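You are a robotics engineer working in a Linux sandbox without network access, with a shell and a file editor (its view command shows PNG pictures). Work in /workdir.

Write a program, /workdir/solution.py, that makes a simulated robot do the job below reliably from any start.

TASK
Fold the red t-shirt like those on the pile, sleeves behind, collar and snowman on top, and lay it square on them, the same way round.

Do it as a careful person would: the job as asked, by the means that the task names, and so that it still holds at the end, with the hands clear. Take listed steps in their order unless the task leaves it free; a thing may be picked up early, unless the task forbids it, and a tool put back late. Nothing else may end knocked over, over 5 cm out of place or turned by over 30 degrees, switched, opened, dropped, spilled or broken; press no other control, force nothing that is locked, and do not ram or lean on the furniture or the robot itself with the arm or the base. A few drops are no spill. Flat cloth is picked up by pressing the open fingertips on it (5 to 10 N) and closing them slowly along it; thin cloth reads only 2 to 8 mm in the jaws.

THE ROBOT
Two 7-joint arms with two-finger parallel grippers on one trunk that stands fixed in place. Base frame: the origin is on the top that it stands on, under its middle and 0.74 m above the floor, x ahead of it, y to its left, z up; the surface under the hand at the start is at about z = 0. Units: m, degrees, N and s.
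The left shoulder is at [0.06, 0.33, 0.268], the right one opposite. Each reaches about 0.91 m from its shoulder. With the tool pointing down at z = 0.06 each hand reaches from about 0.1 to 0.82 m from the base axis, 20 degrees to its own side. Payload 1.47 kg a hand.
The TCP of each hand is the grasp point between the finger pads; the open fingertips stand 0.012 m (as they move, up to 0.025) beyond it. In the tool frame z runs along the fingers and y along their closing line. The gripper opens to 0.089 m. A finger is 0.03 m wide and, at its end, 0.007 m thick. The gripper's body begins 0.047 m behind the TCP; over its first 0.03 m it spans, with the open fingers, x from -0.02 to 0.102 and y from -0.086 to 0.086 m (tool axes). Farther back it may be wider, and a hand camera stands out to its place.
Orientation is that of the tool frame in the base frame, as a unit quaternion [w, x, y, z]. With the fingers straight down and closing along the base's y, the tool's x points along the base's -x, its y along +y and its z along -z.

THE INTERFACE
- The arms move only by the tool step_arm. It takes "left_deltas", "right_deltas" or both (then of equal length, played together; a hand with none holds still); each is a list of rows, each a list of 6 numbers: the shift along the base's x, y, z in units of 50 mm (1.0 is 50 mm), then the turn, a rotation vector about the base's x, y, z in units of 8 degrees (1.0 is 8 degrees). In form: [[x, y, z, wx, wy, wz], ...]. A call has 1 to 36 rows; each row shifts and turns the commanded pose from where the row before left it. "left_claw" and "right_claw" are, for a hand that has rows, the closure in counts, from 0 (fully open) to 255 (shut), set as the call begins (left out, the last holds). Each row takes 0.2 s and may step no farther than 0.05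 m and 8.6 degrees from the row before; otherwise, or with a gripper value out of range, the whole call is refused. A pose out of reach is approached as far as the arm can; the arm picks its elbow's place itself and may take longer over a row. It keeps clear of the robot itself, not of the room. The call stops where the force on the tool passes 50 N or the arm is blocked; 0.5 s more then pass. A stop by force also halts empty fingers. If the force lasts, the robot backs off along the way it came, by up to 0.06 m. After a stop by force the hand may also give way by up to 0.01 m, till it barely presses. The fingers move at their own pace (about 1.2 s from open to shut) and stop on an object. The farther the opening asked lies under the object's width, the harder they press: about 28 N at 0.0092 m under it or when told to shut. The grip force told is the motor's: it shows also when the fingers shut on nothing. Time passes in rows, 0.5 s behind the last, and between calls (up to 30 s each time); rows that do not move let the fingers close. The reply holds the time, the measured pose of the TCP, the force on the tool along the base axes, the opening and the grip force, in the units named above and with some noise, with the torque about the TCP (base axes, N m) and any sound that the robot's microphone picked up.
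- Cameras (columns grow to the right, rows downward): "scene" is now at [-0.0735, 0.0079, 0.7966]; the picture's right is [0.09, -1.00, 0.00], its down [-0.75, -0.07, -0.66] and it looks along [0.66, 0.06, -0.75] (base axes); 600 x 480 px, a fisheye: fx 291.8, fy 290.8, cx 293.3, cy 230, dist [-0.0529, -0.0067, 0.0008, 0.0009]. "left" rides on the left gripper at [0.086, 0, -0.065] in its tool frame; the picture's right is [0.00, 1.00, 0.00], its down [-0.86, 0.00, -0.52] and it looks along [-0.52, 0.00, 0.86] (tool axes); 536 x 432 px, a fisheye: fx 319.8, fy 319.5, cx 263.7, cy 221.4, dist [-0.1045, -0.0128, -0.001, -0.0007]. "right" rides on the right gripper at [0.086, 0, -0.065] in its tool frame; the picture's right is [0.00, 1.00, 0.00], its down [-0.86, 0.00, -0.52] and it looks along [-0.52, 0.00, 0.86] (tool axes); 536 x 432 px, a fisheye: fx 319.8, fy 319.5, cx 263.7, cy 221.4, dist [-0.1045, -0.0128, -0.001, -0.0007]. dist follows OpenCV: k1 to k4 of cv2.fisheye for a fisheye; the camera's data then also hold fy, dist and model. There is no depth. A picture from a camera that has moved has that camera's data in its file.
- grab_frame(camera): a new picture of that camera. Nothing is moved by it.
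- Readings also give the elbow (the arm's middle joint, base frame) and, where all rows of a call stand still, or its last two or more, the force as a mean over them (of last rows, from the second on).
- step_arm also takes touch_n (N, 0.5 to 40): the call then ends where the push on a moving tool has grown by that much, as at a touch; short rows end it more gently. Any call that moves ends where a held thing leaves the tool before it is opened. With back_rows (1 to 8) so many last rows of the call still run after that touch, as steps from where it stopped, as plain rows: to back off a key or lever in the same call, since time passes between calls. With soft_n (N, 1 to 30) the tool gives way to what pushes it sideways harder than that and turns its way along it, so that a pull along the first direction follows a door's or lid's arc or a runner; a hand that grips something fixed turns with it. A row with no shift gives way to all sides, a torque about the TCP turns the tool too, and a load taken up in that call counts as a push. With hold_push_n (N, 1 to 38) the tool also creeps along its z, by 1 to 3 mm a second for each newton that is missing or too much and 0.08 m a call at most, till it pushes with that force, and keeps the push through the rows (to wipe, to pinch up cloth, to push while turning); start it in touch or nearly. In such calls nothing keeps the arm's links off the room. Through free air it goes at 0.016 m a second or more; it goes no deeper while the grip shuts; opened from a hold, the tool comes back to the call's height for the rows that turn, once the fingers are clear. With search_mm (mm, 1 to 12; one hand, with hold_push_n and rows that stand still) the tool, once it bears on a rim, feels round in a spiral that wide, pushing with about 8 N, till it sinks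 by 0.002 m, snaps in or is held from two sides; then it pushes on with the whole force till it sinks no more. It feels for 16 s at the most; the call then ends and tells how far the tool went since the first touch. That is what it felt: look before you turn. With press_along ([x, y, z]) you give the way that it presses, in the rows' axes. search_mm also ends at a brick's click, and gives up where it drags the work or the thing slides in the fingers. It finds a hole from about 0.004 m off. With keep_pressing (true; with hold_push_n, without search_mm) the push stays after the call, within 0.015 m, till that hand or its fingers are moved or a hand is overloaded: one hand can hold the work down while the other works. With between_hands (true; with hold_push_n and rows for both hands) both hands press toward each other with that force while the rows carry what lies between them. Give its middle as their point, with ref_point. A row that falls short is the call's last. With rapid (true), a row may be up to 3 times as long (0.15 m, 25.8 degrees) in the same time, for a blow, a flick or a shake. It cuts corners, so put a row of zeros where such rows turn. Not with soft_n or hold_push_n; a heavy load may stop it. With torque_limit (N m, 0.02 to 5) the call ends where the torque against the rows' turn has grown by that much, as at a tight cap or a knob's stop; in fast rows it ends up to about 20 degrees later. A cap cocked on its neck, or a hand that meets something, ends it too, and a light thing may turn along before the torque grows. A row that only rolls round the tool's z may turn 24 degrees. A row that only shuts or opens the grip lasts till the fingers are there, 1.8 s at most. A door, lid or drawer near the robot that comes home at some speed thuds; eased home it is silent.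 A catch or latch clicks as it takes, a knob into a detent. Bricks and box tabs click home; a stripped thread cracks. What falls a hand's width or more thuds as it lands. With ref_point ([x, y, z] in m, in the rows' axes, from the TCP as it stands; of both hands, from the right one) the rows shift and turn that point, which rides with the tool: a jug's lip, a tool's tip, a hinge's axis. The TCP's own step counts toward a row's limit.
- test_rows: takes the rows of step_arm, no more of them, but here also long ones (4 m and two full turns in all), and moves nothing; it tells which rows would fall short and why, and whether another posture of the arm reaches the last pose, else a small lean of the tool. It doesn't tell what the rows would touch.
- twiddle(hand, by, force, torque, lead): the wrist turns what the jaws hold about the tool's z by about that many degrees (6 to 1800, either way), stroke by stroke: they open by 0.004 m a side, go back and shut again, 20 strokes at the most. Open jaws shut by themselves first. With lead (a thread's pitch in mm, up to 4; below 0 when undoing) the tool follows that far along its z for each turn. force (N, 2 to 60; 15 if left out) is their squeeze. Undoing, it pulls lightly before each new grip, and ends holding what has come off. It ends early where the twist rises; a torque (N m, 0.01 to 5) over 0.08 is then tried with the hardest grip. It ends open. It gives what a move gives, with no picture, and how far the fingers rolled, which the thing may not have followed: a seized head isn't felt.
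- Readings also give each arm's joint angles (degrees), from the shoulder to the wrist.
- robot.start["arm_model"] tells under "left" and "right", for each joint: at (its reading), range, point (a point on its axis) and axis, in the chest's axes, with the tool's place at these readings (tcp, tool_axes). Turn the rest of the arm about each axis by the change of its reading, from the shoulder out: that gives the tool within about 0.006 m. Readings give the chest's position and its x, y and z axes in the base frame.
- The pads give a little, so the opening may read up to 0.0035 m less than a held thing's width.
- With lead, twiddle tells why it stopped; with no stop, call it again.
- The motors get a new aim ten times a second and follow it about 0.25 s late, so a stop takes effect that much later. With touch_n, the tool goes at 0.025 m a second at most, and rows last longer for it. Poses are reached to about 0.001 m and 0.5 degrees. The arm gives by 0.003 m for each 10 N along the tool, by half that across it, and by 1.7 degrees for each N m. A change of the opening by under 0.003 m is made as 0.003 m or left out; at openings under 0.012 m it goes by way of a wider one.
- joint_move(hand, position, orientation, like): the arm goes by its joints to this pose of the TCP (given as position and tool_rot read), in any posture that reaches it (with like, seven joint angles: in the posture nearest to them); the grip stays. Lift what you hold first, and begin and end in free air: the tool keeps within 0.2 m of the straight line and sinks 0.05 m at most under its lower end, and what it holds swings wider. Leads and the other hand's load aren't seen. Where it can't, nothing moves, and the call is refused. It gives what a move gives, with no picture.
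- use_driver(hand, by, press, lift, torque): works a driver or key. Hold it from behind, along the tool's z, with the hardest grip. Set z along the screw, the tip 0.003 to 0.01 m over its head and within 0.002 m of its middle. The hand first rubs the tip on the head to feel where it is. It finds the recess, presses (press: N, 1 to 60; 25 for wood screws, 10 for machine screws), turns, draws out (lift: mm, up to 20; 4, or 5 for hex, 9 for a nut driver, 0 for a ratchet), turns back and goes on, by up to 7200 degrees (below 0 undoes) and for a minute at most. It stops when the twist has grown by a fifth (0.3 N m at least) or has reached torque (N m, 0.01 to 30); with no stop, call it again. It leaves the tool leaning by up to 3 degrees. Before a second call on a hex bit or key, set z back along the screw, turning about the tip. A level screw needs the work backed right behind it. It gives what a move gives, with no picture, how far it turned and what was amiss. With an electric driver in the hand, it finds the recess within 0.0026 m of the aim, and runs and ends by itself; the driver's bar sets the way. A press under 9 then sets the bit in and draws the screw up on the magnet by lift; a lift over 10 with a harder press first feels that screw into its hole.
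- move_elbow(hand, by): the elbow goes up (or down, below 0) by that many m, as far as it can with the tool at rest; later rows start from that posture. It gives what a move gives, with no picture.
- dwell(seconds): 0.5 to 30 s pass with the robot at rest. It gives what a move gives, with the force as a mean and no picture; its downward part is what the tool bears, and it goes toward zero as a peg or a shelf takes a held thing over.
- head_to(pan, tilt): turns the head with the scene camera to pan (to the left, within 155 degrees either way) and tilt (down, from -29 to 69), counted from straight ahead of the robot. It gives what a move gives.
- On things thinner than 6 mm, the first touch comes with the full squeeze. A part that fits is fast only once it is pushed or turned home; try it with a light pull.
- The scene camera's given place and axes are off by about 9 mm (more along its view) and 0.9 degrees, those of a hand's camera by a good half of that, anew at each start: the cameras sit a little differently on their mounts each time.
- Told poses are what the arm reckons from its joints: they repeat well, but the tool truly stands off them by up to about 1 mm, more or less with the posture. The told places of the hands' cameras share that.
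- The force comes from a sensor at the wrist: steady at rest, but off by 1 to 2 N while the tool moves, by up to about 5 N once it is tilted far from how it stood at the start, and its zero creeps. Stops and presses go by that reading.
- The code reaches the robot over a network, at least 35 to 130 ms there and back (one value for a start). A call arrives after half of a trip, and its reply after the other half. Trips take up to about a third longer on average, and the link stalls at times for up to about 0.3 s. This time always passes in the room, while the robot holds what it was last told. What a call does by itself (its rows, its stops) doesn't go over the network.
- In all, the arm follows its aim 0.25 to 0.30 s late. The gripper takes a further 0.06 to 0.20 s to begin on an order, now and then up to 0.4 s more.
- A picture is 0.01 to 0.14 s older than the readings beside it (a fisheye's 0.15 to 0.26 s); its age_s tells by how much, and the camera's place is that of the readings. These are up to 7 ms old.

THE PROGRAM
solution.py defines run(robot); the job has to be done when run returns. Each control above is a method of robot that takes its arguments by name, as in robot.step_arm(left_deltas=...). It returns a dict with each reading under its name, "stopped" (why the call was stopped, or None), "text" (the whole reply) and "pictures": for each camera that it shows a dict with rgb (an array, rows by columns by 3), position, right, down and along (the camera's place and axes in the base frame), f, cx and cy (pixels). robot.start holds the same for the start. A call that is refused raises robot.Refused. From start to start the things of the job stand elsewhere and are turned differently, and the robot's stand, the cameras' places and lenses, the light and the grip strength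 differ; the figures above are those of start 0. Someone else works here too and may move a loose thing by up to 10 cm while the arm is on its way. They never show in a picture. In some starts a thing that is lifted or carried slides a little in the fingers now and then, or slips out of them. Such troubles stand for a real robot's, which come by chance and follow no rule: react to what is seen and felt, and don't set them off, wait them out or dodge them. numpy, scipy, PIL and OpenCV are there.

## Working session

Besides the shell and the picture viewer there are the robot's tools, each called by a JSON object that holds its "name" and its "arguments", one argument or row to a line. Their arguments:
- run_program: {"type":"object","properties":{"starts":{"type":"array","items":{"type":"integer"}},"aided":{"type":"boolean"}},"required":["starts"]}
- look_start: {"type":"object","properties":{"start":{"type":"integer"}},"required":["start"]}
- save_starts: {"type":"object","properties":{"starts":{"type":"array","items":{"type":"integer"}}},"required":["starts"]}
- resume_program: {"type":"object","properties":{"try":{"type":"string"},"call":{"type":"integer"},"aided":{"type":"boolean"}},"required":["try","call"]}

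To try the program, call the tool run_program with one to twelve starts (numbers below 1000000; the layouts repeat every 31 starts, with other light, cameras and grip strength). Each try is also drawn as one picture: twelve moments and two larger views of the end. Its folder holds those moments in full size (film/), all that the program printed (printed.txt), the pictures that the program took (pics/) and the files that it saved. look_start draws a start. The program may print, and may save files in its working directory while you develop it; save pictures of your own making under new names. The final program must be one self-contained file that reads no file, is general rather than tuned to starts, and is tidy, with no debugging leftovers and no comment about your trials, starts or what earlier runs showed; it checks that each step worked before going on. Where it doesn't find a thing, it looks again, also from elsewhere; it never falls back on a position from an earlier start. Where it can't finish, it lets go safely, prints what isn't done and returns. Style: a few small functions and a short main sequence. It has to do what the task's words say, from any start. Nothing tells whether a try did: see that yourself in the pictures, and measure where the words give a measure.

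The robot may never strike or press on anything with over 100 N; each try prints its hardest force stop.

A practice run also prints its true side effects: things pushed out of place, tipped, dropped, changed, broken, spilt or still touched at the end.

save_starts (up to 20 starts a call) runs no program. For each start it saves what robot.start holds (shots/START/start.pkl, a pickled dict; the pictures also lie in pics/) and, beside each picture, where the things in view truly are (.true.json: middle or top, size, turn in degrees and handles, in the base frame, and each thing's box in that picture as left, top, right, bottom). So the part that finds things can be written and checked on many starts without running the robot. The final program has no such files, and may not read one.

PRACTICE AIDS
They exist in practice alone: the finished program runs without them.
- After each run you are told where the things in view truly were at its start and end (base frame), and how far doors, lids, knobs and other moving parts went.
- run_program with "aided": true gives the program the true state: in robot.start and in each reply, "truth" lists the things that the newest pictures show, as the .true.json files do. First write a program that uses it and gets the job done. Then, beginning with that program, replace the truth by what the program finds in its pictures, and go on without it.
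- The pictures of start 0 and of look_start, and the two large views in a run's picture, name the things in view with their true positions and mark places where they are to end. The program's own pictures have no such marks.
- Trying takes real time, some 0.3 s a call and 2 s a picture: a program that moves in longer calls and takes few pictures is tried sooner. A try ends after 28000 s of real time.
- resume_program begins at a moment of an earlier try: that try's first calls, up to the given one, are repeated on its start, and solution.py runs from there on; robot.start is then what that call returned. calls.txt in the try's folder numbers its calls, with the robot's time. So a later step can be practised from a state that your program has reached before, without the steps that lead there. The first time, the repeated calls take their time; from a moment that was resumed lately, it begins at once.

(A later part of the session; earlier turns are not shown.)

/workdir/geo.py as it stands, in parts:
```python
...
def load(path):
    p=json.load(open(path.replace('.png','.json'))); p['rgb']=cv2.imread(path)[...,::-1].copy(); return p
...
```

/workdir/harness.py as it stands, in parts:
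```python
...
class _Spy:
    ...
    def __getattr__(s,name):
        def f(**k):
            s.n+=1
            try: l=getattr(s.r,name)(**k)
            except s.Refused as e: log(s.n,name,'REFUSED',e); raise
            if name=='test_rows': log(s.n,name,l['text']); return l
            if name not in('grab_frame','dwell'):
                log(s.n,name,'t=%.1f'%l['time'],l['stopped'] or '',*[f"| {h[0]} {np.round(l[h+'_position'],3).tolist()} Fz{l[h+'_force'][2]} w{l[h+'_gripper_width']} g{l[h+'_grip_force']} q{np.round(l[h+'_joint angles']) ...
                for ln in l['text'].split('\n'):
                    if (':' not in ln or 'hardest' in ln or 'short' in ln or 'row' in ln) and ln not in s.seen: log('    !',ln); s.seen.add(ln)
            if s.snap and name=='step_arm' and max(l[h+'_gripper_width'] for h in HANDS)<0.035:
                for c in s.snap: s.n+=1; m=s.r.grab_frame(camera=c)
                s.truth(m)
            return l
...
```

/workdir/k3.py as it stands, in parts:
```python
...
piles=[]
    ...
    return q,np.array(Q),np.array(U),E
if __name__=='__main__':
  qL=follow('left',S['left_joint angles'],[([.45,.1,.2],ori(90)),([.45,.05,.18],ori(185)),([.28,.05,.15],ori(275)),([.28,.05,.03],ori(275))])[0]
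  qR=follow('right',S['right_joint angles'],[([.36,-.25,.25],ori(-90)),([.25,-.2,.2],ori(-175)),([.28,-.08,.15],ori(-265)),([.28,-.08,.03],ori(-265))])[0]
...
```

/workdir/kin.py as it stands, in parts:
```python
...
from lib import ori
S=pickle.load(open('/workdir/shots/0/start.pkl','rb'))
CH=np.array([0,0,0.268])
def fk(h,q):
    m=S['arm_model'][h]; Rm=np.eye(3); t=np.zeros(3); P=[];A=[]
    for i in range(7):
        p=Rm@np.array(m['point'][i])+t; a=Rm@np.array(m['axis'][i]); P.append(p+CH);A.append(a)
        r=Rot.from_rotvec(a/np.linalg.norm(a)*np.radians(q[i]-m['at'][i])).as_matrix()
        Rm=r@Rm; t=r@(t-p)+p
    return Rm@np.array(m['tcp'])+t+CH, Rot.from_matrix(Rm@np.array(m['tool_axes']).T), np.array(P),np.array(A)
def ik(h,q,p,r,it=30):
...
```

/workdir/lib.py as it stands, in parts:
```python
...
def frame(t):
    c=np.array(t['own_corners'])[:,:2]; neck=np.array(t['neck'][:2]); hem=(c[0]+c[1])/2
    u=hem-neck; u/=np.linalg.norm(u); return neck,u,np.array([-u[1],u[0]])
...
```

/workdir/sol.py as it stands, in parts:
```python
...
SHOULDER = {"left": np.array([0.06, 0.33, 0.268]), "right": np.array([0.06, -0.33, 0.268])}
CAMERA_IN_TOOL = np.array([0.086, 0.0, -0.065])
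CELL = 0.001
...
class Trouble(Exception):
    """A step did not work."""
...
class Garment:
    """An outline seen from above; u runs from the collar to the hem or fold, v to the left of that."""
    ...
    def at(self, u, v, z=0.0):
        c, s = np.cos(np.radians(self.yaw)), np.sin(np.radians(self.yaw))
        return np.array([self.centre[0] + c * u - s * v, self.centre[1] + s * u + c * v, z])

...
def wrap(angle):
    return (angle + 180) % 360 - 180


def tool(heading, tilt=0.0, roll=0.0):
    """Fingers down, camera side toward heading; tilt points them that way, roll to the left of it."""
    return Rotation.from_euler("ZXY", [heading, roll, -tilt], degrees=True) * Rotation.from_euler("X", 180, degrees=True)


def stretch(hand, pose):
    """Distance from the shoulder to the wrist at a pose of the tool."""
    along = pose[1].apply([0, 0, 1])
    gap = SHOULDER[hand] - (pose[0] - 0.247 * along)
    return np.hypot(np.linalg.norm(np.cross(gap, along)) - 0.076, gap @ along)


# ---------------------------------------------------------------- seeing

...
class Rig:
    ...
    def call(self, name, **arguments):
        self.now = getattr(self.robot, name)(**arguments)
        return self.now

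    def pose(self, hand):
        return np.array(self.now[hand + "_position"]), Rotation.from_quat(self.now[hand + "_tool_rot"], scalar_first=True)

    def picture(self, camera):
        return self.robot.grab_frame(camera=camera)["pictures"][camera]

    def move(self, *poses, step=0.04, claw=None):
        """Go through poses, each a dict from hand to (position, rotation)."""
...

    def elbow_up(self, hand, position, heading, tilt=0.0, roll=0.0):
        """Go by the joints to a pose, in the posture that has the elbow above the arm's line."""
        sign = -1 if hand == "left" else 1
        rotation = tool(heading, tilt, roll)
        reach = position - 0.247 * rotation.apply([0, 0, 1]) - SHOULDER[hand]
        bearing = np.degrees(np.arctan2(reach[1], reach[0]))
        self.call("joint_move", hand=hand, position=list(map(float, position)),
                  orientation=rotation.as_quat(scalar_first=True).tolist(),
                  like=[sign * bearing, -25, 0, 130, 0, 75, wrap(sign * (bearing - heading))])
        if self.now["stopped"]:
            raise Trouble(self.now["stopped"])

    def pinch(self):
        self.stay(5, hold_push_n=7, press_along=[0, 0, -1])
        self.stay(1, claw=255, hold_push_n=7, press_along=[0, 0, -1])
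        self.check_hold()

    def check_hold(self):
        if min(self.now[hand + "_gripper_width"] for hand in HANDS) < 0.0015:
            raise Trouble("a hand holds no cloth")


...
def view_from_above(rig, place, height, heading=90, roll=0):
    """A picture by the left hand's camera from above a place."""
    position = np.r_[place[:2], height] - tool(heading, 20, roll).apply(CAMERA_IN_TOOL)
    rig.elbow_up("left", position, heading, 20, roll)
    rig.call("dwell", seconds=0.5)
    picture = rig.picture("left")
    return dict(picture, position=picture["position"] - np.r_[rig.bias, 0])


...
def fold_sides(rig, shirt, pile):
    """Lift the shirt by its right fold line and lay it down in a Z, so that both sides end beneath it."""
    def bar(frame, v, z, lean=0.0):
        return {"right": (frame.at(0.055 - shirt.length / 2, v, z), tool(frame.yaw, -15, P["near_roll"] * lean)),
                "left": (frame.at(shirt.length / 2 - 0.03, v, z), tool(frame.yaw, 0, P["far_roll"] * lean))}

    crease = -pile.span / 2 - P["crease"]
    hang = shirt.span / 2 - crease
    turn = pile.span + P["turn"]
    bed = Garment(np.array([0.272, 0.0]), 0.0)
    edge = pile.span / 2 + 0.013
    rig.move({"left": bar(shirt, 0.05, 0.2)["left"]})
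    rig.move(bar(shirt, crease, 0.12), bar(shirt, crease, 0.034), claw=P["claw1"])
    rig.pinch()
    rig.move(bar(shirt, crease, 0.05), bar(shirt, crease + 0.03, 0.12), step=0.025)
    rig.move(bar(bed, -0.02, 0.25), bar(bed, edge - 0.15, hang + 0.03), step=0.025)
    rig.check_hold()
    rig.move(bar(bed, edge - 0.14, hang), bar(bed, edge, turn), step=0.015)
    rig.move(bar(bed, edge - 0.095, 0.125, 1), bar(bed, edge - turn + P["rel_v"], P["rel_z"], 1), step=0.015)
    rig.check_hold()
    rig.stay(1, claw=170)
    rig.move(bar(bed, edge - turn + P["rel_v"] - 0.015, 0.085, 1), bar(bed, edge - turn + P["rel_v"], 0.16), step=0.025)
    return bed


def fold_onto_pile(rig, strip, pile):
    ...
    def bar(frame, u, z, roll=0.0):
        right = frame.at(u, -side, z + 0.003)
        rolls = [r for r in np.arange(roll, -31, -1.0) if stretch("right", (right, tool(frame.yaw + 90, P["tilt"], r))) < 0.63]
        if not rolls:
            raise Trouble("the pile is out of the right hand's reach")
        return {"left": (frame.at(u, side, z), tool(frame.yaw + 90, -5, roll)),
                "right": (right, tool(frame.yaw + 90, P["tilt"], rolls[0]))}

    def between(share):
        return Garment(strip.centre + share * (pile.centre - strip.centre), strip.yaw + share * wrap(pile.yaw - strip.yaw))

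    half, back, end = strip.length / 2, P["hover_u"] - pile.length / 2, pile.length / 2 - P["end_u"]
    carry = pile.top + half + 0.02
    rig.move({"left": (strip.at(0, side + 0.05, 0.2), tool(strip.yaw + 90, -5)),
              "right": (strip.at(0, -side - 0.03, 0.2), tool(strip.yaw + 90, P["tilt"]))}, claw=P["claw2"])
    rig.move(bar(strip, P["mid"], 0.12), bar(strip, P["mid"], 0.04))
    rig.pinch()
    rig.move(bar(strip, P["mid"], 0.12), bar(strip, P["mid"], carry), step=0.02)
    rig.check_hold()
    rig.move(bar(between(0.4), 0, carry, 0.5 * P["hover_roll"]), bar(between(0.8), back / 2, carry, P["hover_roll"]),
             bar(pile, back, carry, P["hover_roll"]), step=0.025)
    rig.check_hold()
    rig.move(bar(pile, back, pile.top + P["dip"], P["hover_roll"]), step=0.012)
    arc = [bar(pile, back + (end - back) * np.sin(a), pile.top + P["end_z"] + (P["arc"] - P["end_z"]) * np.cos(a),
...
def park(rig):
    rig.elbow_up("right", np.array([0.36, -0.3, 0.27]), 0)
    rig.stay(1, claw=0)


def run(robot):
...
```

{"name": "run_program", "arguments": {
  "starts": [0,3,16,26],
  "aided": true
}}

```text
start 0: the program ran to its end; ended at 27 s after 18 calls; force stops 0; side effects: none; picture: runs/010_start0/film.png
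truly, at the start (base frame, m): red t-shirt middle [0.255, -0.03, 0.002], its own corners (two of the hem, then the upper outer ends) [[0.473, -0.163, 0.002], [0.446, 0.137, 0.003], [0.134, 0.19, 0.003], [0.174, -0.269, 0.003]], the middle of its top edge [0.076, -0.046, 0.002], 100% lying open; folded red t-shirt middle [0.268, 0.35, 0.051], turned 76.0 degrees; folded red t-shirt middle [0.272, 0.357, 0.03], turned 78.0 degrees; yarn peg middle [0.253, -0.52, 0.065], turned 90.0 degrees; folded red t-shirt middle [0.266, 0.352, 0.01], turned 75.0 degrees; yarn peg middle [0.197, -0.52, 0.065], turned 90.0 degrees; yarn peg middle [0.253, -0.575, 0.065], turned 90.0 degrees; yarn peg middle [0.197, -0.575, 0.065], turned 90.0 degrees
truly, at the end (base frame, m): red t-shirt middle [0.255, -0.03, 0.002], its own corners (two of the hem, then the upper outer ends) [[0.473, -0.163, 0.002], [0.446, 0.137, 0.003], [0.134, 0.19, 0.003], [0.174, -0.269, 0.003]], the middle of its top edge [0.076, -0.046, 0.002], 100% lying open; yarn peg middle [0.253, -0.52, 0.065], turned 90.0 degrees; yarn peg middle [0.197, -0.52, 0.065], turned 90.0 degrees; yarn peg middle [0.253, -0.575, 0.065], turned 90.0 degrees; yarn peg middle [0.197, -0.575, 0.065], turned 90.0 degrees; peg block middle [0.225, -0.59, 0.015], turned 90.0 degrees; folded red t-shirt middle [0.268, 0.35, 0.051], turned 76.0 degrees; folded red t-shirt middle [0.272, 0.357, 0.03], turned 78.0 degrees
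Not done: stopped in row 7 (right hand): the arm was blocked (upper arm on something outside); the commanded pose is now the measured one

start 3: the program ran to its end; ended at 26 s after 18 calls; force stops 0; side effects: none; picture: runs/010_start3/film.png
truly, at the start (base frame, m): red t-shirt middle [0.255, -0.03, 0.002], its own corners (two of the hem, then the upper outer ends) [[0.473, -0.163, 0.002], [0.446, 0.137, 0.003], [0.134, 0.19, 0.003], [0.174, -0.269, 0.003]], the middle of its top edge [0.076, -0.046, 0.002], 100% lying open; folded red t-shirt middle [0.285, 0.364, 0.051], turned 90.0 degrees; folded red t-shirt middle [0.285, 0.37, 0.03], turned 91.0 degrees; folded red t-shirt middle [0.28, 0.364, 0.01], turned 88.0 degrees; yarn peg middle [0.253, -0.52, 0.065], turned 90.0 degrees; yarn peg middle [0.197, -0.52, 0.065], turned 90.0 degrees; yarn peg middle [0.253, -0.575, 0.065], turned 90.0 degrees; yarn peg middle [0.197, -0.575, 0.065], turned 90.0 degrees
truly, at the end (base frame, m): red t-shirt middle [0.255, -0.03, 0.002], its own corners (two of the hem, then the upper outer ends) [[0.473, -0.163, 0.002], [0.446, 0.137, 0.003], [0.134, 0.19, 0.003], [0.174, -0.269, 0.003]], the middle of its top edge [0.076, -0.046, 0.002], 100% lying open; yarn peg middle [0.253, -0.52, 0.065], turned 90.0 degrees; yarn peg middle [0.197, -0.52, 0.065], turned 90.0 degrees; yarn peg middle [0.253, -0.575, 0.065], turned 90.0 degrees; yarn peg middle [0.197, -0.575, 0.065], turned 90.0 degrees; peg block middle [0.225, -0.59, 0.015], turned 90.0 degrees; folded red t-shirt middle [0.285, 0.364, 0.051], turned 90.0 degrees
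Not done: stopped in row 7 (right hand): the arm was blocked (upper arm on something outside); the commanded pose is now the measured one

start 16: the program ran to its end; ended at 27 s after 18 calls; force stops 0; side effects: none; picture: runs/010_start16/film.png
truly, at the start (base frame, m): red t-shirt middle [0.255, -0.03, 0.002], its own corners (two of the hem, then the upper outer ends) [[0.473, -0.163, 0.002], [0.446, 0.137, 0.003], [0.134, 0.19, 0.003], [0.174, -0.269, 0.003]], the middle of its top edge [0.076, -0.046, 0.002], 100% lying open; folded red t-shirt middle [0.276, 0.336, 0.051], turned 121.0 degrees; folded red t-shirt middle [0.275, 0.346, 0.03], turned 122.0 degrees; folded red t-shirt middle [0.274, 0.337, 0.01], turned 120.0 degrees; yarn peg middle [0.253, -0.52, 0.065], turned 90.0 degrees; yarn peg middle [0.197, -0.52, 0.065], turned 90.0 degrees; yarn peg middle [0.253, -0.575, 0.065], turned 90.0 degrees
truly, at the end (base frame, m): red t-shirt middle [0.255, -0.03, 0.002], its own corners (two of the hem, then the upper outer ends) [[0.473, -0.163, 0.002], [0.446, 0.137, 0.003], [0.134, 0.19, 0.003], [0.174, -0.269, 0.003]], the middle of its top edge [0.076, -0.046, 0.002], 100% lying open; yarn peg middle [0.253, -0.52, 0.065], turned 90.0 degrees; yarn peg middle [0.197, -0.52, 0.065], turned 90.0 degrees; yarn peg middle [0.253, -0.575, 0.065], turned 90.0 degrees; yarn peg middle [0.197, -0.575, 0.065], turned 90.0 degrees; peg block middle [0.225, -0.59, 0.015], turned 90.0 degrees; folded red t-shirt middle [0.276, 0.336, 0.051], turned 121.0 degrees; folded red t-shirt middle [0.274, 0.337, 0.01], turned 120.0 degrees; folded red t-shirt middle [0.275, 0.346, 0.03], turned 122.0 degrees
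Not done: stopped in row 7 (right hand): the arm was blocked; the commanded pose is now the measured one

start 26: the program ran to its end; ended at 27 s after 18 calls; force stops 0; side effects: none; picture: runs/010_start26/film.png
truly, at the start (base frame, m): red t-shirt middle [0.255, -0.03, 0.002], its own corners (two of the hem, then the upper outer ends) [[0.473, -0.163, 0.002], [0.446, 0.137, 0.003], [0.134, 0.19, 0.003], [0.174, -0.269, 0.003]], the middle of its top edge [0.076, -0.046, 0.002], 100% lying open; folded red t-shirt middle [0.286, 0.363, 0.051], turned 62.0 degrees; folded red t-shirt middle [0.295, 0.369, 0.03], turned 63.0 degrees; folded red t-shirt middle [0.287, 0.365, 0.01], turned 60.0 degrees; yarn peg middle [0.253, -0.52, 0.065], turned 90.0 degrees; yarn peg middle [0.197, -0.52, 0.065], turned 90.0 degrees; yarn peg middle [0.253, -0.575, 0.065], turned 90.0 degrees
truly, at the end (base frame, m): red t-shirt middle [0.255, -0.03, 0.002], its own corners (two of the hem, then the upper outer ends) [[0.473, -0.163, 0.002], [0.446, 0.137, 0.003], [0.134, 0.19, 0.003], [0.174, -0.269, 0.003]], the middle of its top edge [0.076, -0.046, 0.002], 100% lying open; yarn peg middle [0.253, -0.52, 0.065], turned 90.0 degrees; yarn peg middle [0.197, -0.52, 0.065], turned 90.0 degrees; yarn peg middle [0.253, -0.575, 0.065], turned 90.0 degrees; yarn peg middle [0.197, -0.575, 0.065], turned 90.0 degrees; peg block middle [0.225, -0.59, 0.015], turned 90.0 degrees; folded red t-shirt middle [0.286, 0.363, 0.051], turned 62.0 degrees
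Not done: stopped in row 7 (right hand): the arm was blocked (upper arm on something outside); the commanded pose is now the measured one
```

```bash
cd /workdir && tail -8 runs/010_start0/log.txt; tail -6 runs/010_start16/log.txt; cat e4.py | head -70; cat runs/007_start2/log.txt | head -20
```

```text
   find_pile c=[0.271, 0.351] yaw=-13.5 L=0.189 W=0.166 span=0.173 rag=0.004 motif=[0.016, 0.0] top=0.062
16 step_arm t=24.6  | l [0.427,0.033,0.2] Fz0.1 w0.0888 g0.0 q[5,3,34,119,-2,59,45] | r [0.36,-0.3,0.27] Fz-0.2 w0.0888 g0.1 q[-2,-35,6,141,4,74,2]
17 step_arm t=26.5 stopped in row 7 (right hand): the arm was blocked (upper arm on something outside); the commanded pose is now the measured one | l [0.434,-0.041,0.157] Fz-0.6 w0.0424 g0.0 q[13,18,34,110,-12,56,58] | r [0.234,-0.211,0.189] Fz-0.3 w0.0424 g0.1 q[10,-49,18,159,16,77,14]
    ! the right upper arm leant on something, up to 43 N
    ! hardest press of base, trunk or arm so far: 40 N
    ! stopped in row 7 (right hand): the arm was blocked (upper arm on something outside); the commanded pose is now the measured one
   T centre=[0.255,-0.03,0.002] corners=[[0.473,-0.163,0.002],[0.446,0.137,0.003],[0.134,0.19,0.003],[0.174,-0.269,0.003]] top_z=0.008 own_corners=[[0.473,-0.163,0.002],[0.446,0.137,0.003],[0.134,0.19,0.003],[0.174,-0.269,0.003]] neck=[0.076,-0.046,0.002]
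real 31
17 step_arm t=26.6 stopped in row 7 (right hand): the arm was blocked; the commanded pose is now the measured one | l [0.431,-0.039,0.156] Fz-0.7 w0.0421 g0.0 q[13,17,34,111,-11,56,57] | r [0.236,-0.21,0.19] Fz0.4 w0.0421 g0.1 q[10,-49,18,159,16,77,14]
    ! the right upper arm leant on something, up to 39 N
    ! hardest press of base, trunk or arm so far: 35 N
    ! stopped in row 7 (right hand): the arm was blocked; the commanded pose is now the measured one
   T centre=[0.255,-0.03,0.002] corners=[[0.473,-0.163,0.002],[0.446,0.137,0.003],[0.134,0.19,0.003],[0.174,-0.269,0.003]] top_z=0.008 own_corners=[[0.473,-0.163,0.002],[0.446,0.137,0.003],[0.134,0.19,0.003],[0.174,-0.269,0.003]] neck=[0.076,-0.046,0.002]
real 32
def run(robot):
    a=R(robot); t=time.time()
    zt,roll,zf,vf={5.2:(0.195,0,0.035,-0.055),-22.5:(0.195,12,0.05,-0.055),26.0:(0.205,12,0.035,-0.065)}[robot.start['head pan, tilt'][0]]
    o,u,v=frame(shirt_truth(robot.start))
    b=Bar(o,u,0.04,0.355)
    a.call('head_to',pan=0,tilt=65)
    a.go(right=[([.36,-.25,.25],ori(-90)),([.25,-.2,.2],ori(-175))],left=[([.45,.1,.2],ori(90)),([.45,.05,.18],ori(185))],step=0.045,turn=8.5,claw=135)
    a.go(**b.at((-0.09,0.1),(-0.09,0.032)))
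    a.still(B,4,hold_push_n=7)
    a.still(B,1,claw=255,hold_push_n=7)
    a.go(**b.at((-0.09,0.05),(-0.06,0.12),(-0.03,0.25),(-0.05,0.35)),step=0.025,claw=255)
    a.go(**b.at((-0.04,0.32),(0.11,zt)),step=0.015)
    a.go(**b.at((0.02,0.12,roll),(vf,zf,roll)),step=0.015)
    pics(a,['left'])
    a.still(B,2,claw=170)
    pics(a,['left'])
    a.go(**b.at((vf-0.02,0.075,roll),(vf-0.02,0.15,0)),step=0.02)
    a.go(right=([.27,-.25,.25],ori(-175)),left=([.25,0.03,.28],ori(185)),claw=0)
    pics(a,['left','scene'])
    print(time.time()-t)cat: runs/007_start2/log.txt: No such file or directory
```

View /workdir/runs/010_start0/film.png

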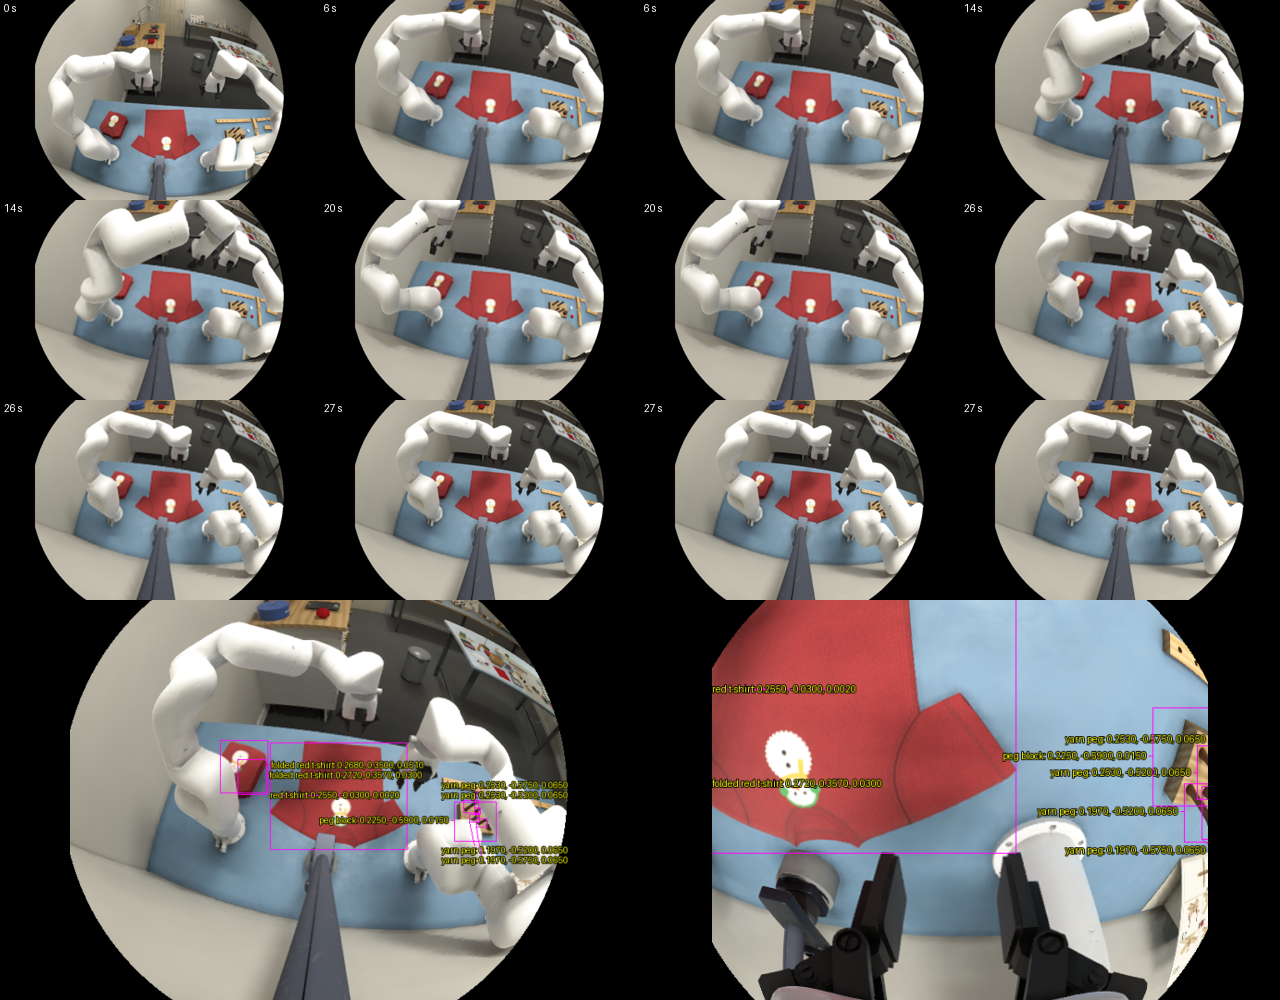

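```bash
cd /workdir && cat > mock.py <<'E'
"""kinematic dry run of sol.py"""
import numpy as np,pickle,sys,importlib
from scipy.spatial.transform import Rotation as Rot
S=pickle.load(open('/workdir/shots/0/start.pkl','rb'))
CH=np.array([0,0,0.268])
M={h:{k:np.array(v,float) for k,v in S['arm_model'][h].items()} for h in('left','right')}
def rod(a,t):
    K=np.array([[0,-a[2],a[1]],[a[2],0,-a[0]],[-a[1],a[0],0]]); return np.eye(3)+np.sin(t)*K+(1-np.cos(t))*K@K
def fk(h,q):
    m=M[h]; Rm=np.eye(3); t=np.zeros(3); P=[];A=[]
    for i in range(7):
        p=Rm@m['point'][i]+t; a=Rm@m['axis'][i]; a=a/np.linalg.norm(a); P.append(p+CH);A.append(a)
        r=rod(a,np.radians(q[i]-m['at'][i])); Rm=r@Rm; t=r@(t-p)+p
    return Rm@m['tcp']+t+CH, Rm@m['tool_axes'].T, np.array(P),np.array(A)
def ik(h,q,p,R,it=30,like=None):
    q=np.array(q,float)
    for n in range(it):
        x,rr,P,A=fk(h,q); e=np.r_[p-x,Rot.from_matrix(R@rr.T).as_rotvec()*0.3]
        if np.linalg.norm(e)<3e-4 and (like is None or n>it*0.7): break
        J=np.c_[np.cross(A,x-P),A*0.3].T
        Ji=J.T@np.linalg.inv(J@J.T+1e-4*np.eye(6)); dq=Ji@e
        if like is not None and n<it*0.7: dq+=0.3*(np.eye(7)-np.linalg.pinv(J)@J)@np.radians(like-q)
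        dq*=min(1,0.2/np.abs(dq).max()); q+=np.degrees(dq)
        q=np.clip(q,M[h]['range'][:,0],M[h]['range'][:,1])
    return q,np.linalg.norm(e)
def segd(a,b,c,d):
    s=np.linspace(0,1,9)[:,None]; return np.linalg.norm((a+s*(b-a))[:,None]-(c+s*(d-c))[None],axis=2).min()
def caps(h,q):
    x,R,P,A=fk(h,q); z=R[:,2]; cam=x+R@[0.086,0,-0.065]
    return [(P[1],P[2],.05),(P[3],P[4],.05),(P[4],P[6],.05),(P[6],x-0.1*z,.042),(cam,cam-0.03*z,.02)]
class Refused(Exception): pass
class Robot:
    Refused=Refused
    def __init__(s,start=S,verbose=False):
        s.q={h:np.array(start[h+'_joint angles'],float) for h in M}; s.cmd={h:fk(h,s.q[h])[:2] for h in M}
        s.n=0; s.verbose=verbose; s.worst={}; s.t=0; s.start=dict(start,**s.read()); s.cur={}
    def read(s):
        d=dict(stopped=None,time=s.t,text='')
        for h in M:
            x,R,P,A=fk(h,s.q[h]); d.update({h+'_position':x,h+'_tool_rot':Rot.from_matrix(R).as_quat(scalar_first=True),h+'_gripper_width':0.005,h+'_joint angles':s.q[h].copy(),h+'_force':[0,0,0],h+'_grip_force':0,h+'_elbow':P[3]})
        return d
    def note(s,k,v):
        if v<s.worst.get(k,(9e9,))[0]: s.worst[k]=(v,s.n)
        s.cur[k]=min(v,s.cur.get(k,9e9))
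    def check(s):
        for h in M:
            x,R,P,A=fk(h,s.q[h]); c=h[0]
            s.note(c+'wall',P[2:5,0].min()+0.165)
            s.note(c+'near',np.linalg.norm(P[5]-P[1])-0.13); s.note(c+'far',0.648-np.linalg.norm(P[5]-P[1]))
            s.note(c+'lim',np.minimum(s.q[h]-M[h]['range'][:,0],M[h]['range'][:,1]-s.q[h]).min()/1000)
            s.note(c+'low',P[2:6,2].min()-0.17)
            s.note(c+'mast',min(segd(a,b,np.array([-.05,0,0]),np.array([-.08,0,.8]))-r-.035 for a,b,r in caps(h,s.q[h])))
            if h=='left': s.note('lside',0.58-P[2:6,1].max())
        s.note('arms',min(segd(a,b,c,d)-r-t for a,b,r in caps('left',s.q['left']) for c,d,t in caps('right',s.q['right'])))
    def end(s,name):
        if s.verbose: print(s.n,name,*[f"{h[0]} {fk(h,s.q[h])[0].round(3).tolist()} {s.q[h].round().astype(int).tolist()}".replace(', ',',') for h in M],{k:round(float(v),3) for k,v in s.cur.items() if v<0.04})
        s.cur={}; return s.read()
    def step_arm(s,left_deltas=None,right_deltas=None,**k):
        s.n+=1; D={h:d for h,d in(('left',left_deltas),('right',right_deltas)) if d is not None}
        N=len(next(iter(D.values()))); assert 1<=N<=36
        for i in range(N):
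            for h,d in D.items():
                r=np.array(d[i],float); assert np.linalg.norm(r[:3])<=1.0001 and np.linalg.norm(r[3:])*8<=8.6
                s.cmd[h]=(s.cmd[h][0]+r[:3]*0.05,Rot.from_rotvec(r[3:]*8,degrees=True).as_matrix()@s.cmd[h][1])
                s.q[h],e=ik(h,s.q[h],*s.cmd[h]); s.note(h[0]+'err',0.041-e*10)
            s.check(); s.t+=0.2
        return s.end('step')
    def joint_move(s,hand,position,orientation,like=None):
        s.n+=1; R=Rot.from_quat(orientation,scalar_first=True).as_matrix(); like=np.array(like,float)
        q,e=ik(hand,like,np.array(position),R,100,like); q0=s.q[hand]; s.note(hand[0]+'err',0.041-e*10)
        for u in np.linspace(0,1,10): s.q[hand]=q0+(q-q0)*u; s.check()
        s.cmd[hand]=(np.array(position),R); s.t+=3
        return s.end('joint')
    def dwell(s,seconds): s.n+=1; s.t+=seconds; return s.read()
    def head_to(s,**k): s.n+=1; return s.read()
    def grab_frame(s,camera):
        s.n+=1
        if camera=='scene': return dict(pictures={camera:dict(position=np.array([-.07,0,.8]))})
        x,R,_,_=fk(camera,s.q[camera]); return dict(pictures={camera:dict(position=x+R@[0.086,0,-0.065])})
if __name__=='__main__':
    for h,q in(('right',[10,-49,18,159,16,77,14]),): print(fk(h,q)[2].round(3))
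    print(M['left']['range'],M['right']['range'])
E
python3 mock.py; cat > dry.py <<'E'
import sys,numpy as np,pickle,mock,sol
from k3 import piles
from sol import Garment
def go(i,verbose=False,pile=None):
    c,al=pile or piles[i]
    P=Garment(np.array(c),al,0.189,0.166,0.173,0.004,np.array(c),0.061)
    shirt=Garment(np.array([0.262,-0.029]),5,0.397,0.3,0.472,0.088,np.array([0.18,-0.03]),0.003)
    strip=Garment(np.array([0.272,0.0]),0,0.39,0.175,0.18,0.004,np.array([0.19,0]),0.012)
    def garments(picture,z,around,reach=0.36):
        if z>0.03:
            return [sol.replace(P,motif=P.centre+(picture['position'][:2]-P.centre)*(P.top-z)/(P.top-picture['position'][2]))]
        return [shirt if z<0.008 else strip]
    sol.garments=garments
    r=mock.Robot(pickle.load(open(f'shots/{i}/start.pkl','rb')),verbose); sol.run(r)
    return f"{i} {c} {al} t={r.t:.0f} "+str({k:(round(float(v),3),n) for k,(v,n) in r.worst.items() if v<0.04})
if __name__=='__main__':
    L=[int(a) for a in sys.argv[1:]] or range(31)
    for i in L: print(go(i,len(L)==1),flush=True)
E
time python3 dry.py 0
```

```text
[[ 0.06  -0.33   0.268]
 [ 0.06  -0.33   0.268]
 [-0.158 -0.368  0.46 ]
 [-0.128 -0.347  0.498]
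 [ 0.198 -0.228  0.446]
 [ 0.198 -0.228  0.446]
 [ 0.257 -0.208  0.34 ]]
[[-175.  175.]
 [-116.  118.]
 [-175.  175.]
 [  -3.  181.]
 [-175.  175.]
 [ -95.  178.]
 [-175.  175.]] [[-175.  175.]
 [-116.  118.]
 [-175.  175.]
 [  -3.  181.]
 [-175.  175.]
 [ -95.  178.]
 [-175.  175.]]
2 joint l [0.445,0.124,0.239] [40,-7,-12,122,-2,64,-151] r [0.36,-0.3,0.27] [6,-35,0,141,0,74,6] {'llim': 0.024, 'rlim': 0.036}
3 step l [0.445,0.124,0.239] [40,-7,-12,122,-2,64,-151] r [0.36,-0.3,0.27] [6,-35,0,141,0,74,6] {'llim': 0.024, 'rlim': 0.04}
4 joint l [0.27,0.039,0.39] [49,-35,-2,127,13,73,-45] r [0.36,-0.3,0.27] [6,-35,0,141,0,74,6] {'llim': 0.024, 'rlim': 0.04}
7 joint l [0.27,-0.079,0.39] [69,16,-2,69,-8,114,155] r [0.36,-0.3,0.27] [6,-35,0,141,0,74,6] {'llim': 0.02, 'rlim': 0.04}
10 joint l [0.339,0.151,0.355] [36,-5,0,100,-5,112,122] r [0.36,-0.3,0.27] [6,-35,0,141,0,74,6] {'llim': 0.02, 'rlim': 0.04}
13 joint l [0.319,0.291,0.355] [18,-21,2,117,-12,109,105] r [0.36,-0.3,0.27] [6,-35,0,141,0,74,6] {'rlim': 0.04}
16 step l [0.425,0.035,0.2] [34,2,5,120,0,59,44] r [0.36,-0.3,0.27] [6,-35,0,141,0,74,6] {'rlim': 0.04}
17 step l [0.438,-0.102,0.034] [43,35,7,103,-6,43,58] r [0.127,-0.13,0.034] [32,-22,37,172,41,42,26] {'rwall': 0.017, 'rlim': 0.009}
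18 step l [0.438,-0.102,0.034] [43,35,7,103,-6,43,58] r [0.127,-0.13,0.034] [32,-22,37,172,41,42,26] {'rlim': 0.009}
19 step l [0.438,-0.102,0.034] [43,35,7,103,-6,43,58] r [0.127,-0.13,0.034] [32,-22,37,172,41,42,26] {'rlim': 0.009}
20 step l [0.435,-0.073,0.12] [40,22,8,107,-4,51,55] r [0.124,-0.1,0.12] [32,-37,33,163,35,64,33] {'lerr': 0.038, 'rlim': 0.01}
21 step l [0.44,-0.05,0.354] [38,13,9,80,-2,87,46] r [0.129,-0.05,0.354] [28,-37,25,124,26,100,49] {'rlim': 0.022}
22 step l [0.44,0.099,0.208] [29,-3,2,124,0,59,31] r [0.129,0.099,0.208] [24,-4,49,123,19,65,64] {'lerr': 0.038, 'rerr': 0.039}
23 step l [0.441,-0.075,0.05] [49,49,8,74,-22,83,63] r [0.128,-0.075,0.05] [34,-22,36,170,58,37,17] {'lerr': 0.038, 'rerr': 0.038, 'rlim': 0.011}
24 step l [0.441,-0.075,0.05] [49,49,8,74,-22,83,63] r [0.128,-0.075,0.05] [34,-22,36,170,58,37,17] {'rlim': 0.011}
25 step l [0.44,-0.076,0.16] [33,21,15,102,-6,58,51] r [0.128,-0.076,0.16] [28,-38,34,156,34,71,39] {'rlim': 0.009}
26 joint l [0.44,-0.076,0.16] [33,21,15,102,-6,58,51] r [0.36,-0.3,0.27] [6,-35,0,141,0,74,6] {'rlim': 0.025, 'arms': 0.034}
27 step l [0.44,-0.076,0.16] [33,21,15,102,-6,58,51] r [0.36,-0.3,0.27] [6,-35,0,141,0,74,6] {'rlim': 0.04}
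28 joint l [0.297,0.151,0.355] [40,-11,0,107,-3,112,126] r [0.36,-0.3,0.27] [6,-35,0,141,0,74,6] {'rlim': 0.04}
31 joint l [0.277,0.291,0.355] [21,-29,2,122,-11,112,107] r [0.36,-0.3,0.27] [6,-35,0,141,0,74,6] {'rlim': 0.04}
34 joint l [0.272,-0.059,0.33] [67,9,-1,88,-8,101,156] r [0.36,-0.3,0.27] [6,-35,0,141,0,74,6] {'llim': 0.019, 'rlim': 0.04}
37 step l [0.272,0.111,0.2] [58,-36,-14,153,-5,58,140] r [0.272,-0.091,0.2] [51,-45,-16,166,19,40,-64] {'llim': 0.02, 'rwall': 0.026, 'rlim': 0.015}
38 step l [0.28,0.06,0.04] [67,-1,-16,157,8,20,133] r [0.28,-0.061,0.043] [130,-19,-80,160,80,2,-123] {'lerr': 0.04, 'rerr': 0.039, 'llim': 0.024, 'rlim': 0.013, 'arms': 0.026}
39 step l [0.28,0.06,0.04] [67,-1,-16,157,8,20,133] r [0.28,-0.061,0.043] [130,-19,-80,160,80,2,-123] {'lerr': 0.04, 'rerr': 0.039, 'llim': 0.024, 'rlim': 0.021, 'arms': 0.026}
40 step l [0.28,0.06,0.04] [67,-1,-16,157,8,20,133] r [0.28,-0.061,0.043] [130,-19,-80,160,80,2,-123] {'lerr': 0.04, 'rerr': 0.039, 'llim': 0.024, 'rlim': 0.021, 'arms': 0.026}
41 step l [0.28,0.061,0.276] [63,-29,-12,137,-3,68,144] r [0.28,-0.06,0.279] [53,-43,-12,153,18,50,-57] {'rerr': 0.039, 'llim': 0.024, 'rlim': 0.014, 'arms': 0.026}
42 step l [0.201,0.429,0.276] [51,-31,-53,133,-22,124,91] r [0.171,0.312,0.279] [75,19,-10,101,76,57,-38] {'rerr': 0.038, 'llim': 0.036, 'rlim': 0.032, 'arms': 0.026}
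43 step l [0.2,0.429,0.236] [52,-29,-57,137,-23,117,91] r [0.171,0.312,0.239] [75,22,-9,103,79,56,-43] {'lerr': 0.039, 'rerr': 0.04, 'arms': 0.026}
44 step l [0.31,0.402,0.209] [65,-11,-69,127,-15,101,82] r [0.281,0.285,0.212] [71,26,-15,97,68,57,-46] {'lerr': 0.039, 'rerr': 0.04, 'arms': 0.026}
45 step l [0.37,0.387,0.106] [57,22,-65,127,10,79,60] r [0.341,0.269,0.109] [67,38,-15,95,71,53,-58] {'rerr': 0.04, 'arms': 0.026}
46 step l [0.37,0.387,0.106] [57,22,-65,127,10,79,60] r [0.341,0.269,0.109] [67,38,-15,95,71,53,-58] {'rerr': 0.04, 'arms': 0.026}
47 step l [0.37,0.387,0.211] [61,-27,-62,129,-21,87,89] r [0.341,0.27,0.214] [78,25,-23,97,52,46,-45] {'lerr': 0.039, 'rerr': 0.038, 'arms': 0.026}
48 step l [0.37,0.387,0.211] [61,-27,-62,129,-21,87,89] r [0.35,-0.05,0.25] [70,-27,-30,141,3,50,-51] {}
49 step l [0.37,0.387,0.211] [61,-27,-62,129,-21,87,89] r [0.35,-0.05,0.25] [70,-27,-30,141,3,50,-51] {'lerr': 0.04}
50 joint l [0.297,0.151,0.355] [40,-11,0,107,-3,112,126] r [0.35,-0.05,0.25] [70,-27,-30,141,3,50,-51] {}
53 joint l [0.277,0.291,0.355] [21,-29,2,122,-11,112,107] r [0.35,-0.05,0.25] [70,-27,-30,141,3,50,-51] {}
0 [0.268, 0.35] -14.0 t=74 {'rerr': (0.038, 47), 'llim': (0.019, 34), 'rwall': (0.017, 17), 'rlim': (0.009, 17), 'arms': (0.026, 42), 'lerr': (0.038, 23)}
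real	0m1.569s
user	0m1.698s
sys	0m0.064s
```

```bash
cd /workdir && sed -i 's/P\[2:5,0\].min()+0.165/P[2:5,0].min()+0.155/' mock.py && python3 - <<'E'
s=open('sol.py').read()
a=s.index('def stretch'); b=s.index('# ---------------------------------------------------------------- seeing')
s=s[:a]+'''def wrist(hand, pose):
    """The wrist's place, seen from the shoulder, at a pose of the tool."""
    along = pose[1].apply([0, 0, 1])
    gap = pose[0] - 0.247 * along - SHOULDER[hand]
    across = gap - (gap @ along) * along
    return gap - 0.076 * across / np.linalg.norm(across)


def elbow_up(hand, pose):
    """Rough joint angles for a pose, with the elbow right above the line from shoulder to wrist."""
    sign, (x, y, z), side = -1 if hand == "left" else 1, wrist(hand, pose), pose[1].apply([1, 0, 0])
    reach = np.linalg.norm([x, y, z])
    bearing, heading, rise, lift, bend = np.degrees([
        np.arctan2(y, x), np.arctan2(side[1], side[0]), np.arcsin(z / reach),
        np.arccos(np.clip((UPPER_ARM ** 2 + reach ** 2 - FOREARM ** 2) / (2 * UPPER_ARM * reach), -1, 1)),
        np.arccos(np.clip((UPPER_ARM ** 2 + FOREARM ** 2 - reach ** 2) / (2 * UPPER_ARM * FOREARM), -1, 1))])
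    shoulder, elbow = 80 - rise - lift, 203 - bend
    return [sign * bearing, shoulder, 0, elbow, 0, 180 - shoulder - elbow, wrap(sign * (bearing - heading))]


'''+s[b:]
s=s.replace('CAMERA_IN_TOOL =','UPPER_ARM, FOREARM = 0.298, 0.351\nCAMERA_IN_TOOL =')
a=s.index('    def elbow_up(self'); b=s.index('    def pinch')
s=s[:a]+'''    def swing(self, hand, pose):
        """Go by the joints to a pose in free air, with the elbow up and so clear of the wall behind."""
        self.call("joint_move", hand=hand, position=pose[0].tolist(), orientation=pose[1].as_quat(scalar_first=True).tolist(),
                  like=[float(angle) for angle in elbow_up(hand, pose)])
        if self.now["stopped"]:
            raise Trouble(self.now["stopped"])

'''+s[b:]
s=s.replace('''rig.elbow_up("left", position, heading, 20, roll)''','''rig.swing("left", (position, tool(heading, 20, roll)))''')
s=s.replace('''rig.elbow_up("right", np.array([0.36, -0.3, 0.27]), 0)''','''rig.swing("right", (np.array([0.36, -0.3, 0.27]), tool(0)))''')
s=s.replace('''    rig.move({"left": bar(shirt, 0.05, 0.2)["left"]})
    rig.move(bar(shirt, crease, 0.12), bar(shirt, crease, 0.034), claw=P["claw1"])''','''    for hand in ("right", "left"):
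        rig.swing(hand, bar(shirt, crease, 0.14)[hand])
    rig.move(bar(shirt, crease, 0.034), step=0.025, claw=P["claw1"])''')
s=s.replace('''stretch("right", (right, tool(frame.yaw + 90, P["tilt"], r))) < 0.63''','''np.linalg.norm(wrist("right", (right, tool(frame.yaw + 90, P["tilt"], r)))) < 0.63''')
s=s.replace('''    rig.move({"left": (strip.at(0, side + 0.05, 0.2), tool(strip.yaw + 90, -5)),
              "right": (strip.at(0, -side - 0.03, 0.2), tool(strip.yaw + 90, P["tilt"]))}, claw=P["claw2"])
    rig.move(bar(strip, P["mid"], 0.12), bar(strip, P["mid"], 0.04))''','''    rig.swing("left", (strip.at(0, side + 0.06, 0.16), tool(strip.yaw + 90, -5)))
    rig.swing("right", (strip.at(0, -side, 0.16), tool(strip.yaw + 90, P["tilt"] - 10)))
    rig.move(bar(strip, P["mid"], 0.1), bar(strip, P["mid"], 0.04), step=0.025, claw=P["claw2"])''')
open('sol.py','w').write(s)
E
python3 dry.py 0 | cut -c1-230
```

```text
2 joint l [0.445,0.124,0.239] [40,-7,-12,122,-2,64,-151] r [0.36,-0.3,0.27] [6,-35,0,141,0,74,6] {'llim': 0.024, 'rlim': 0.036}
3 step l [0.445,0.124,0.239] [40,-7,-12,122,-2,64,-151] r [0.36,-0.3,0.27] [6,-35,0,141,0,74,6] {'llim': 0.024, 'rlim': 0.04}
4 joint l [0.27,0.039,0.39] [46,-35,0,127,14,74,-47] r [0.36,-0.3,0.27] [6,-35,0,141,0,74,6] {'llim': 0.024, 'rlim': 0.04}
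7 joint l [0.27,-0.079,0.39] [69,16,-2,69,-8,114,155] r [0.36,-0.3,0.27] [6,-35,0,141,0,74,6] {'llim': 0.02, 'rlim': 0.04}
10 joint l [0.339,0.151,0.355] [37,-5,0,100,-5,112,122] r [0.36,-0.3,0.27] [6,-35,0,141,0,74,6] {'llim': 0.02, 'rlim': 0.04}
13 joint l [0.319,0.291,0.355] [22,-21,-1,117,-13,110,106] r [0.36,-0.3,0.27] [6,-35,0,141,0,74,6] {'rlim': 0.04}
16 joint l [0.319,0.291,0.355] [22,-21,-1,117,-13,110,106] r [0.127,-0.13,0.14] [62,-42,-2,166,12,65,49] {'rlim': 0.015}
17 joint l [0.438,-0.102,0.14] [49,25,0,99,0,56,54] r [0.127,-0.13,0.14] [62,-42,-2,166,12,65,49] {'rlim': 0.015}
18 step l [0.438,-0.102,0.034] [49,34,0,103,0,43,54] r [0.127,-0.13,0.034] [67,-19,-4,174,19,36,41] {'rlim': 0.007}
19 step l [0.438,-0.102,0.034] [49,34,0,103,0,43,54] r [0.127,-0.13,0.034] [67,-19,-4,174,19,36,41] {'rlim': 0.007}
20 step l [0.438,-0.102,0.034] [49,34,0,103,0,43,54] r [0.127,-0.13,0.034] [67,-19,-4,174,19,36,41] {'rlim': 0.007}
21 step l [0.435,-0.073,0.12] [47,22,0,107,0,51,52] r [0.124,-0.1,0.12] [65,-32,-1,164,15,56,50] {'lerr': 0.038, 'rlim': 0.008}
22 step l [0.44,-0.05,0.354] [45,13,0,80,0,87,45] r [0.128,-0.05,0.354] [65,-32,0,126,13,93,65] {'rlim': 0.02}
23 step l [0.44,0.099,0.208] [38,-3,-7,124,0,59,32] r [0.128,0.099,0.208] [68,-2,6,123,16,64,66] {'lerr': 0.038, 'rerr': 0.038}
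24 step l [0.441,-0.075,0.05] [54,49,0,75,-17,82,60] r [0.129,-0.075,0.05] [71,-19,-4,172,40,28,30] {'lerr': 0.038, 'rerr': 0.038, 'rlim': 0.009}
25 step l [0.441,-0.075,0.05] [54,49,0,75,-17,82,60] r [0.129,-0.075,0.05] [71,-19,-4,172,40,28,30] {'rlim': 0.009}
26 step l [0.44,-0.076,0.16] [42,20,6,102,-2,58,48] r [0.128,-0.075,0.16] [59,-32,5,157,18,63,54] {'rnear': 0.039, 'rlim': 0.007}
27 joint l [0.44,-0.076,0.16] [42,20,6,102,-2,58,48] r [0.36,-0.3,0.27] [6,-35,0,141,0,74,6] {'rlim': 0.024, 'arms': 0.033}
28 step l [0.44,-0.076,0.16] [42,20,6,102,-2,58,48] r [0.36,-0.3,0.27] [6,-35,0,141,0,74,6] {'rlim': 0.04}
29 joint l [0.297,0.151,0.355] [40,-11,0,107,-3,112,126] r [0.36,-0.3,0.27] [6,-35,0,141,0,74,6] {'rlim': 0.04}
32 joint l [0.277,0.291,0.355] [26,-29,-2,122,-12,112,109] r [0.36,-0.3,0.27] [6,-35,0,141,0,74,6] {'rlim': 0.04}
35 joint l [0.272,-0.059,0.33] [67,9,-1,88,-8,101,156] r [0.36,-0.3,0.27] [6,-35,0,141,0,74,6] {'llim': 0.019, 'rlim': 0.04}
38 joint l [0.272,0.121,0.16] [43,-33,-1,159,4,50,130] r [0.36,-0.3,0.27] [6,-35,0,141,0,74,6] {'llim': 0.019, 'rlim': 0.04}
39 joint l [0.272,0.121,0.16] [43,-33,-1,159,4,50,130] r [0.272,-0.06,0.16] [52,-30,-7,161,18,35,-58] {'llim': 0.022, 'rlim': 0.02}
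40 step l [0.28,0.061,0.04] [48,-1,3,157,9,21,132] r [0.28,-0.061,0.043] [104,-5,-54,159,89,15,-127] {'rerr': 0.039, 'llim': 0.022, 'rlim': 0.014, 'arms': 0.026}
41 step l [0.28,0.061,0.04] [48,-1,3,157,9,21,132] r [0.28,-0.061,0.043] [104,-5,-54,159,89,15,-127] {'llim': 0.024, 'rlim': 0.022, 'arms': 0.026}
42 step l [0.28,0.061,0.04] [48,-1,3,157,9,21,132] r [0.28,-0.061,0.043] [104,-5,-54,159,89,15,-127] {'llim': 0.024, 'rlim': 0.022, 'arms': 0.026}
43 step l [0.28,0.061,0.276] [46,-29,2,137,5,68,136] r [0.28,-0.06,0.279] [52,-43,-11,153,18,50,-57] {'llim': 0.024, 'rlim': 0.014, 'arms': 0.026}
44 step l [0.201,0.429,0.276] [32,-23,-38,134,-20,120,81] r [0.171,0.312,0.279] [74,19,-9,101,75,57,-38] {'rerr': 0.038, 'rlim': 0.032, 'arms': 0.026}
45 step l [0.2,0.429,0.236] [32,-20,-40,138,-20,113,81] r [0.171,0.312,0.239] [74,22,-8,103,79,56,-43] {'lerr': 0.039, 'rerr': 0.04, 'arms': 0.026}
46 step l [0.31,0.402,0.209] [36,-5,-42,127,-11,99,76] r [0.281,0.285,0.212] [70,26,-14,97,68,57,-46] {'lerr': 0.039, 'rerr': 0.04, 'arms': 0.026}
47 step l [0.37,0.387,0.106] [35,13,-42,127,0,78,68] r [0.341,0.269,0.109] [66,37,-14,95,70,52,-58] {'lerr': 0.038, 'rerr': 0.04, 'arms': 0.026}
48 step l [0.37,0.387,0.106] [35,13,-42,127,0,78,68] r [0.341,0.269,0.109] [66,37,-14,95,70,52,-58] {'lerr': 0.038, 'rerr': 0.04, 'arms': 0.026}
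49 step l [0.371,0.387,0.211] [36,-16,-41,130,-11,83,78] r [0.341,0.27,0.214] [77,25,-21,97,52,46,-45] {'rerr': 0.038, 'arms': 0.026}
50 step l [0.371,0.387,0.211] [36,-16,-41,130,-11,83,78] r [0.35,-0.05,0.25] [69,-26,-29,141,3,50,-51] {}
51 step l [0.371,0.387,0.211] [36,-16,-41,130,-11,83,78] r [0.35,-0.05,0.25] [69,-26,-29,141,3,50,-51] {}
52 joint l [0.297,0.151,0.355] [40,-11,0,107,-3,112,126] r [0.35,-0.05,0.25] [69,-26,-29,141,3,50,-51] {}
55 joint l [0.277,0.291,0.355] [26,-29,-2,122,-12,112,109] r [0.35,-0.05,0.25] [69,-26,-29,141,3,50,-51] {}
0 [0.268, 0.35] -14.0 t=81 {'rerr': (0.038, 49), 'llim': (0.019, 35), 'rnear': (0.039, 26), 'rlim': (0.007, 26), 'arms': (0.026, 49), 'lerr': (0.038, 24)}
```

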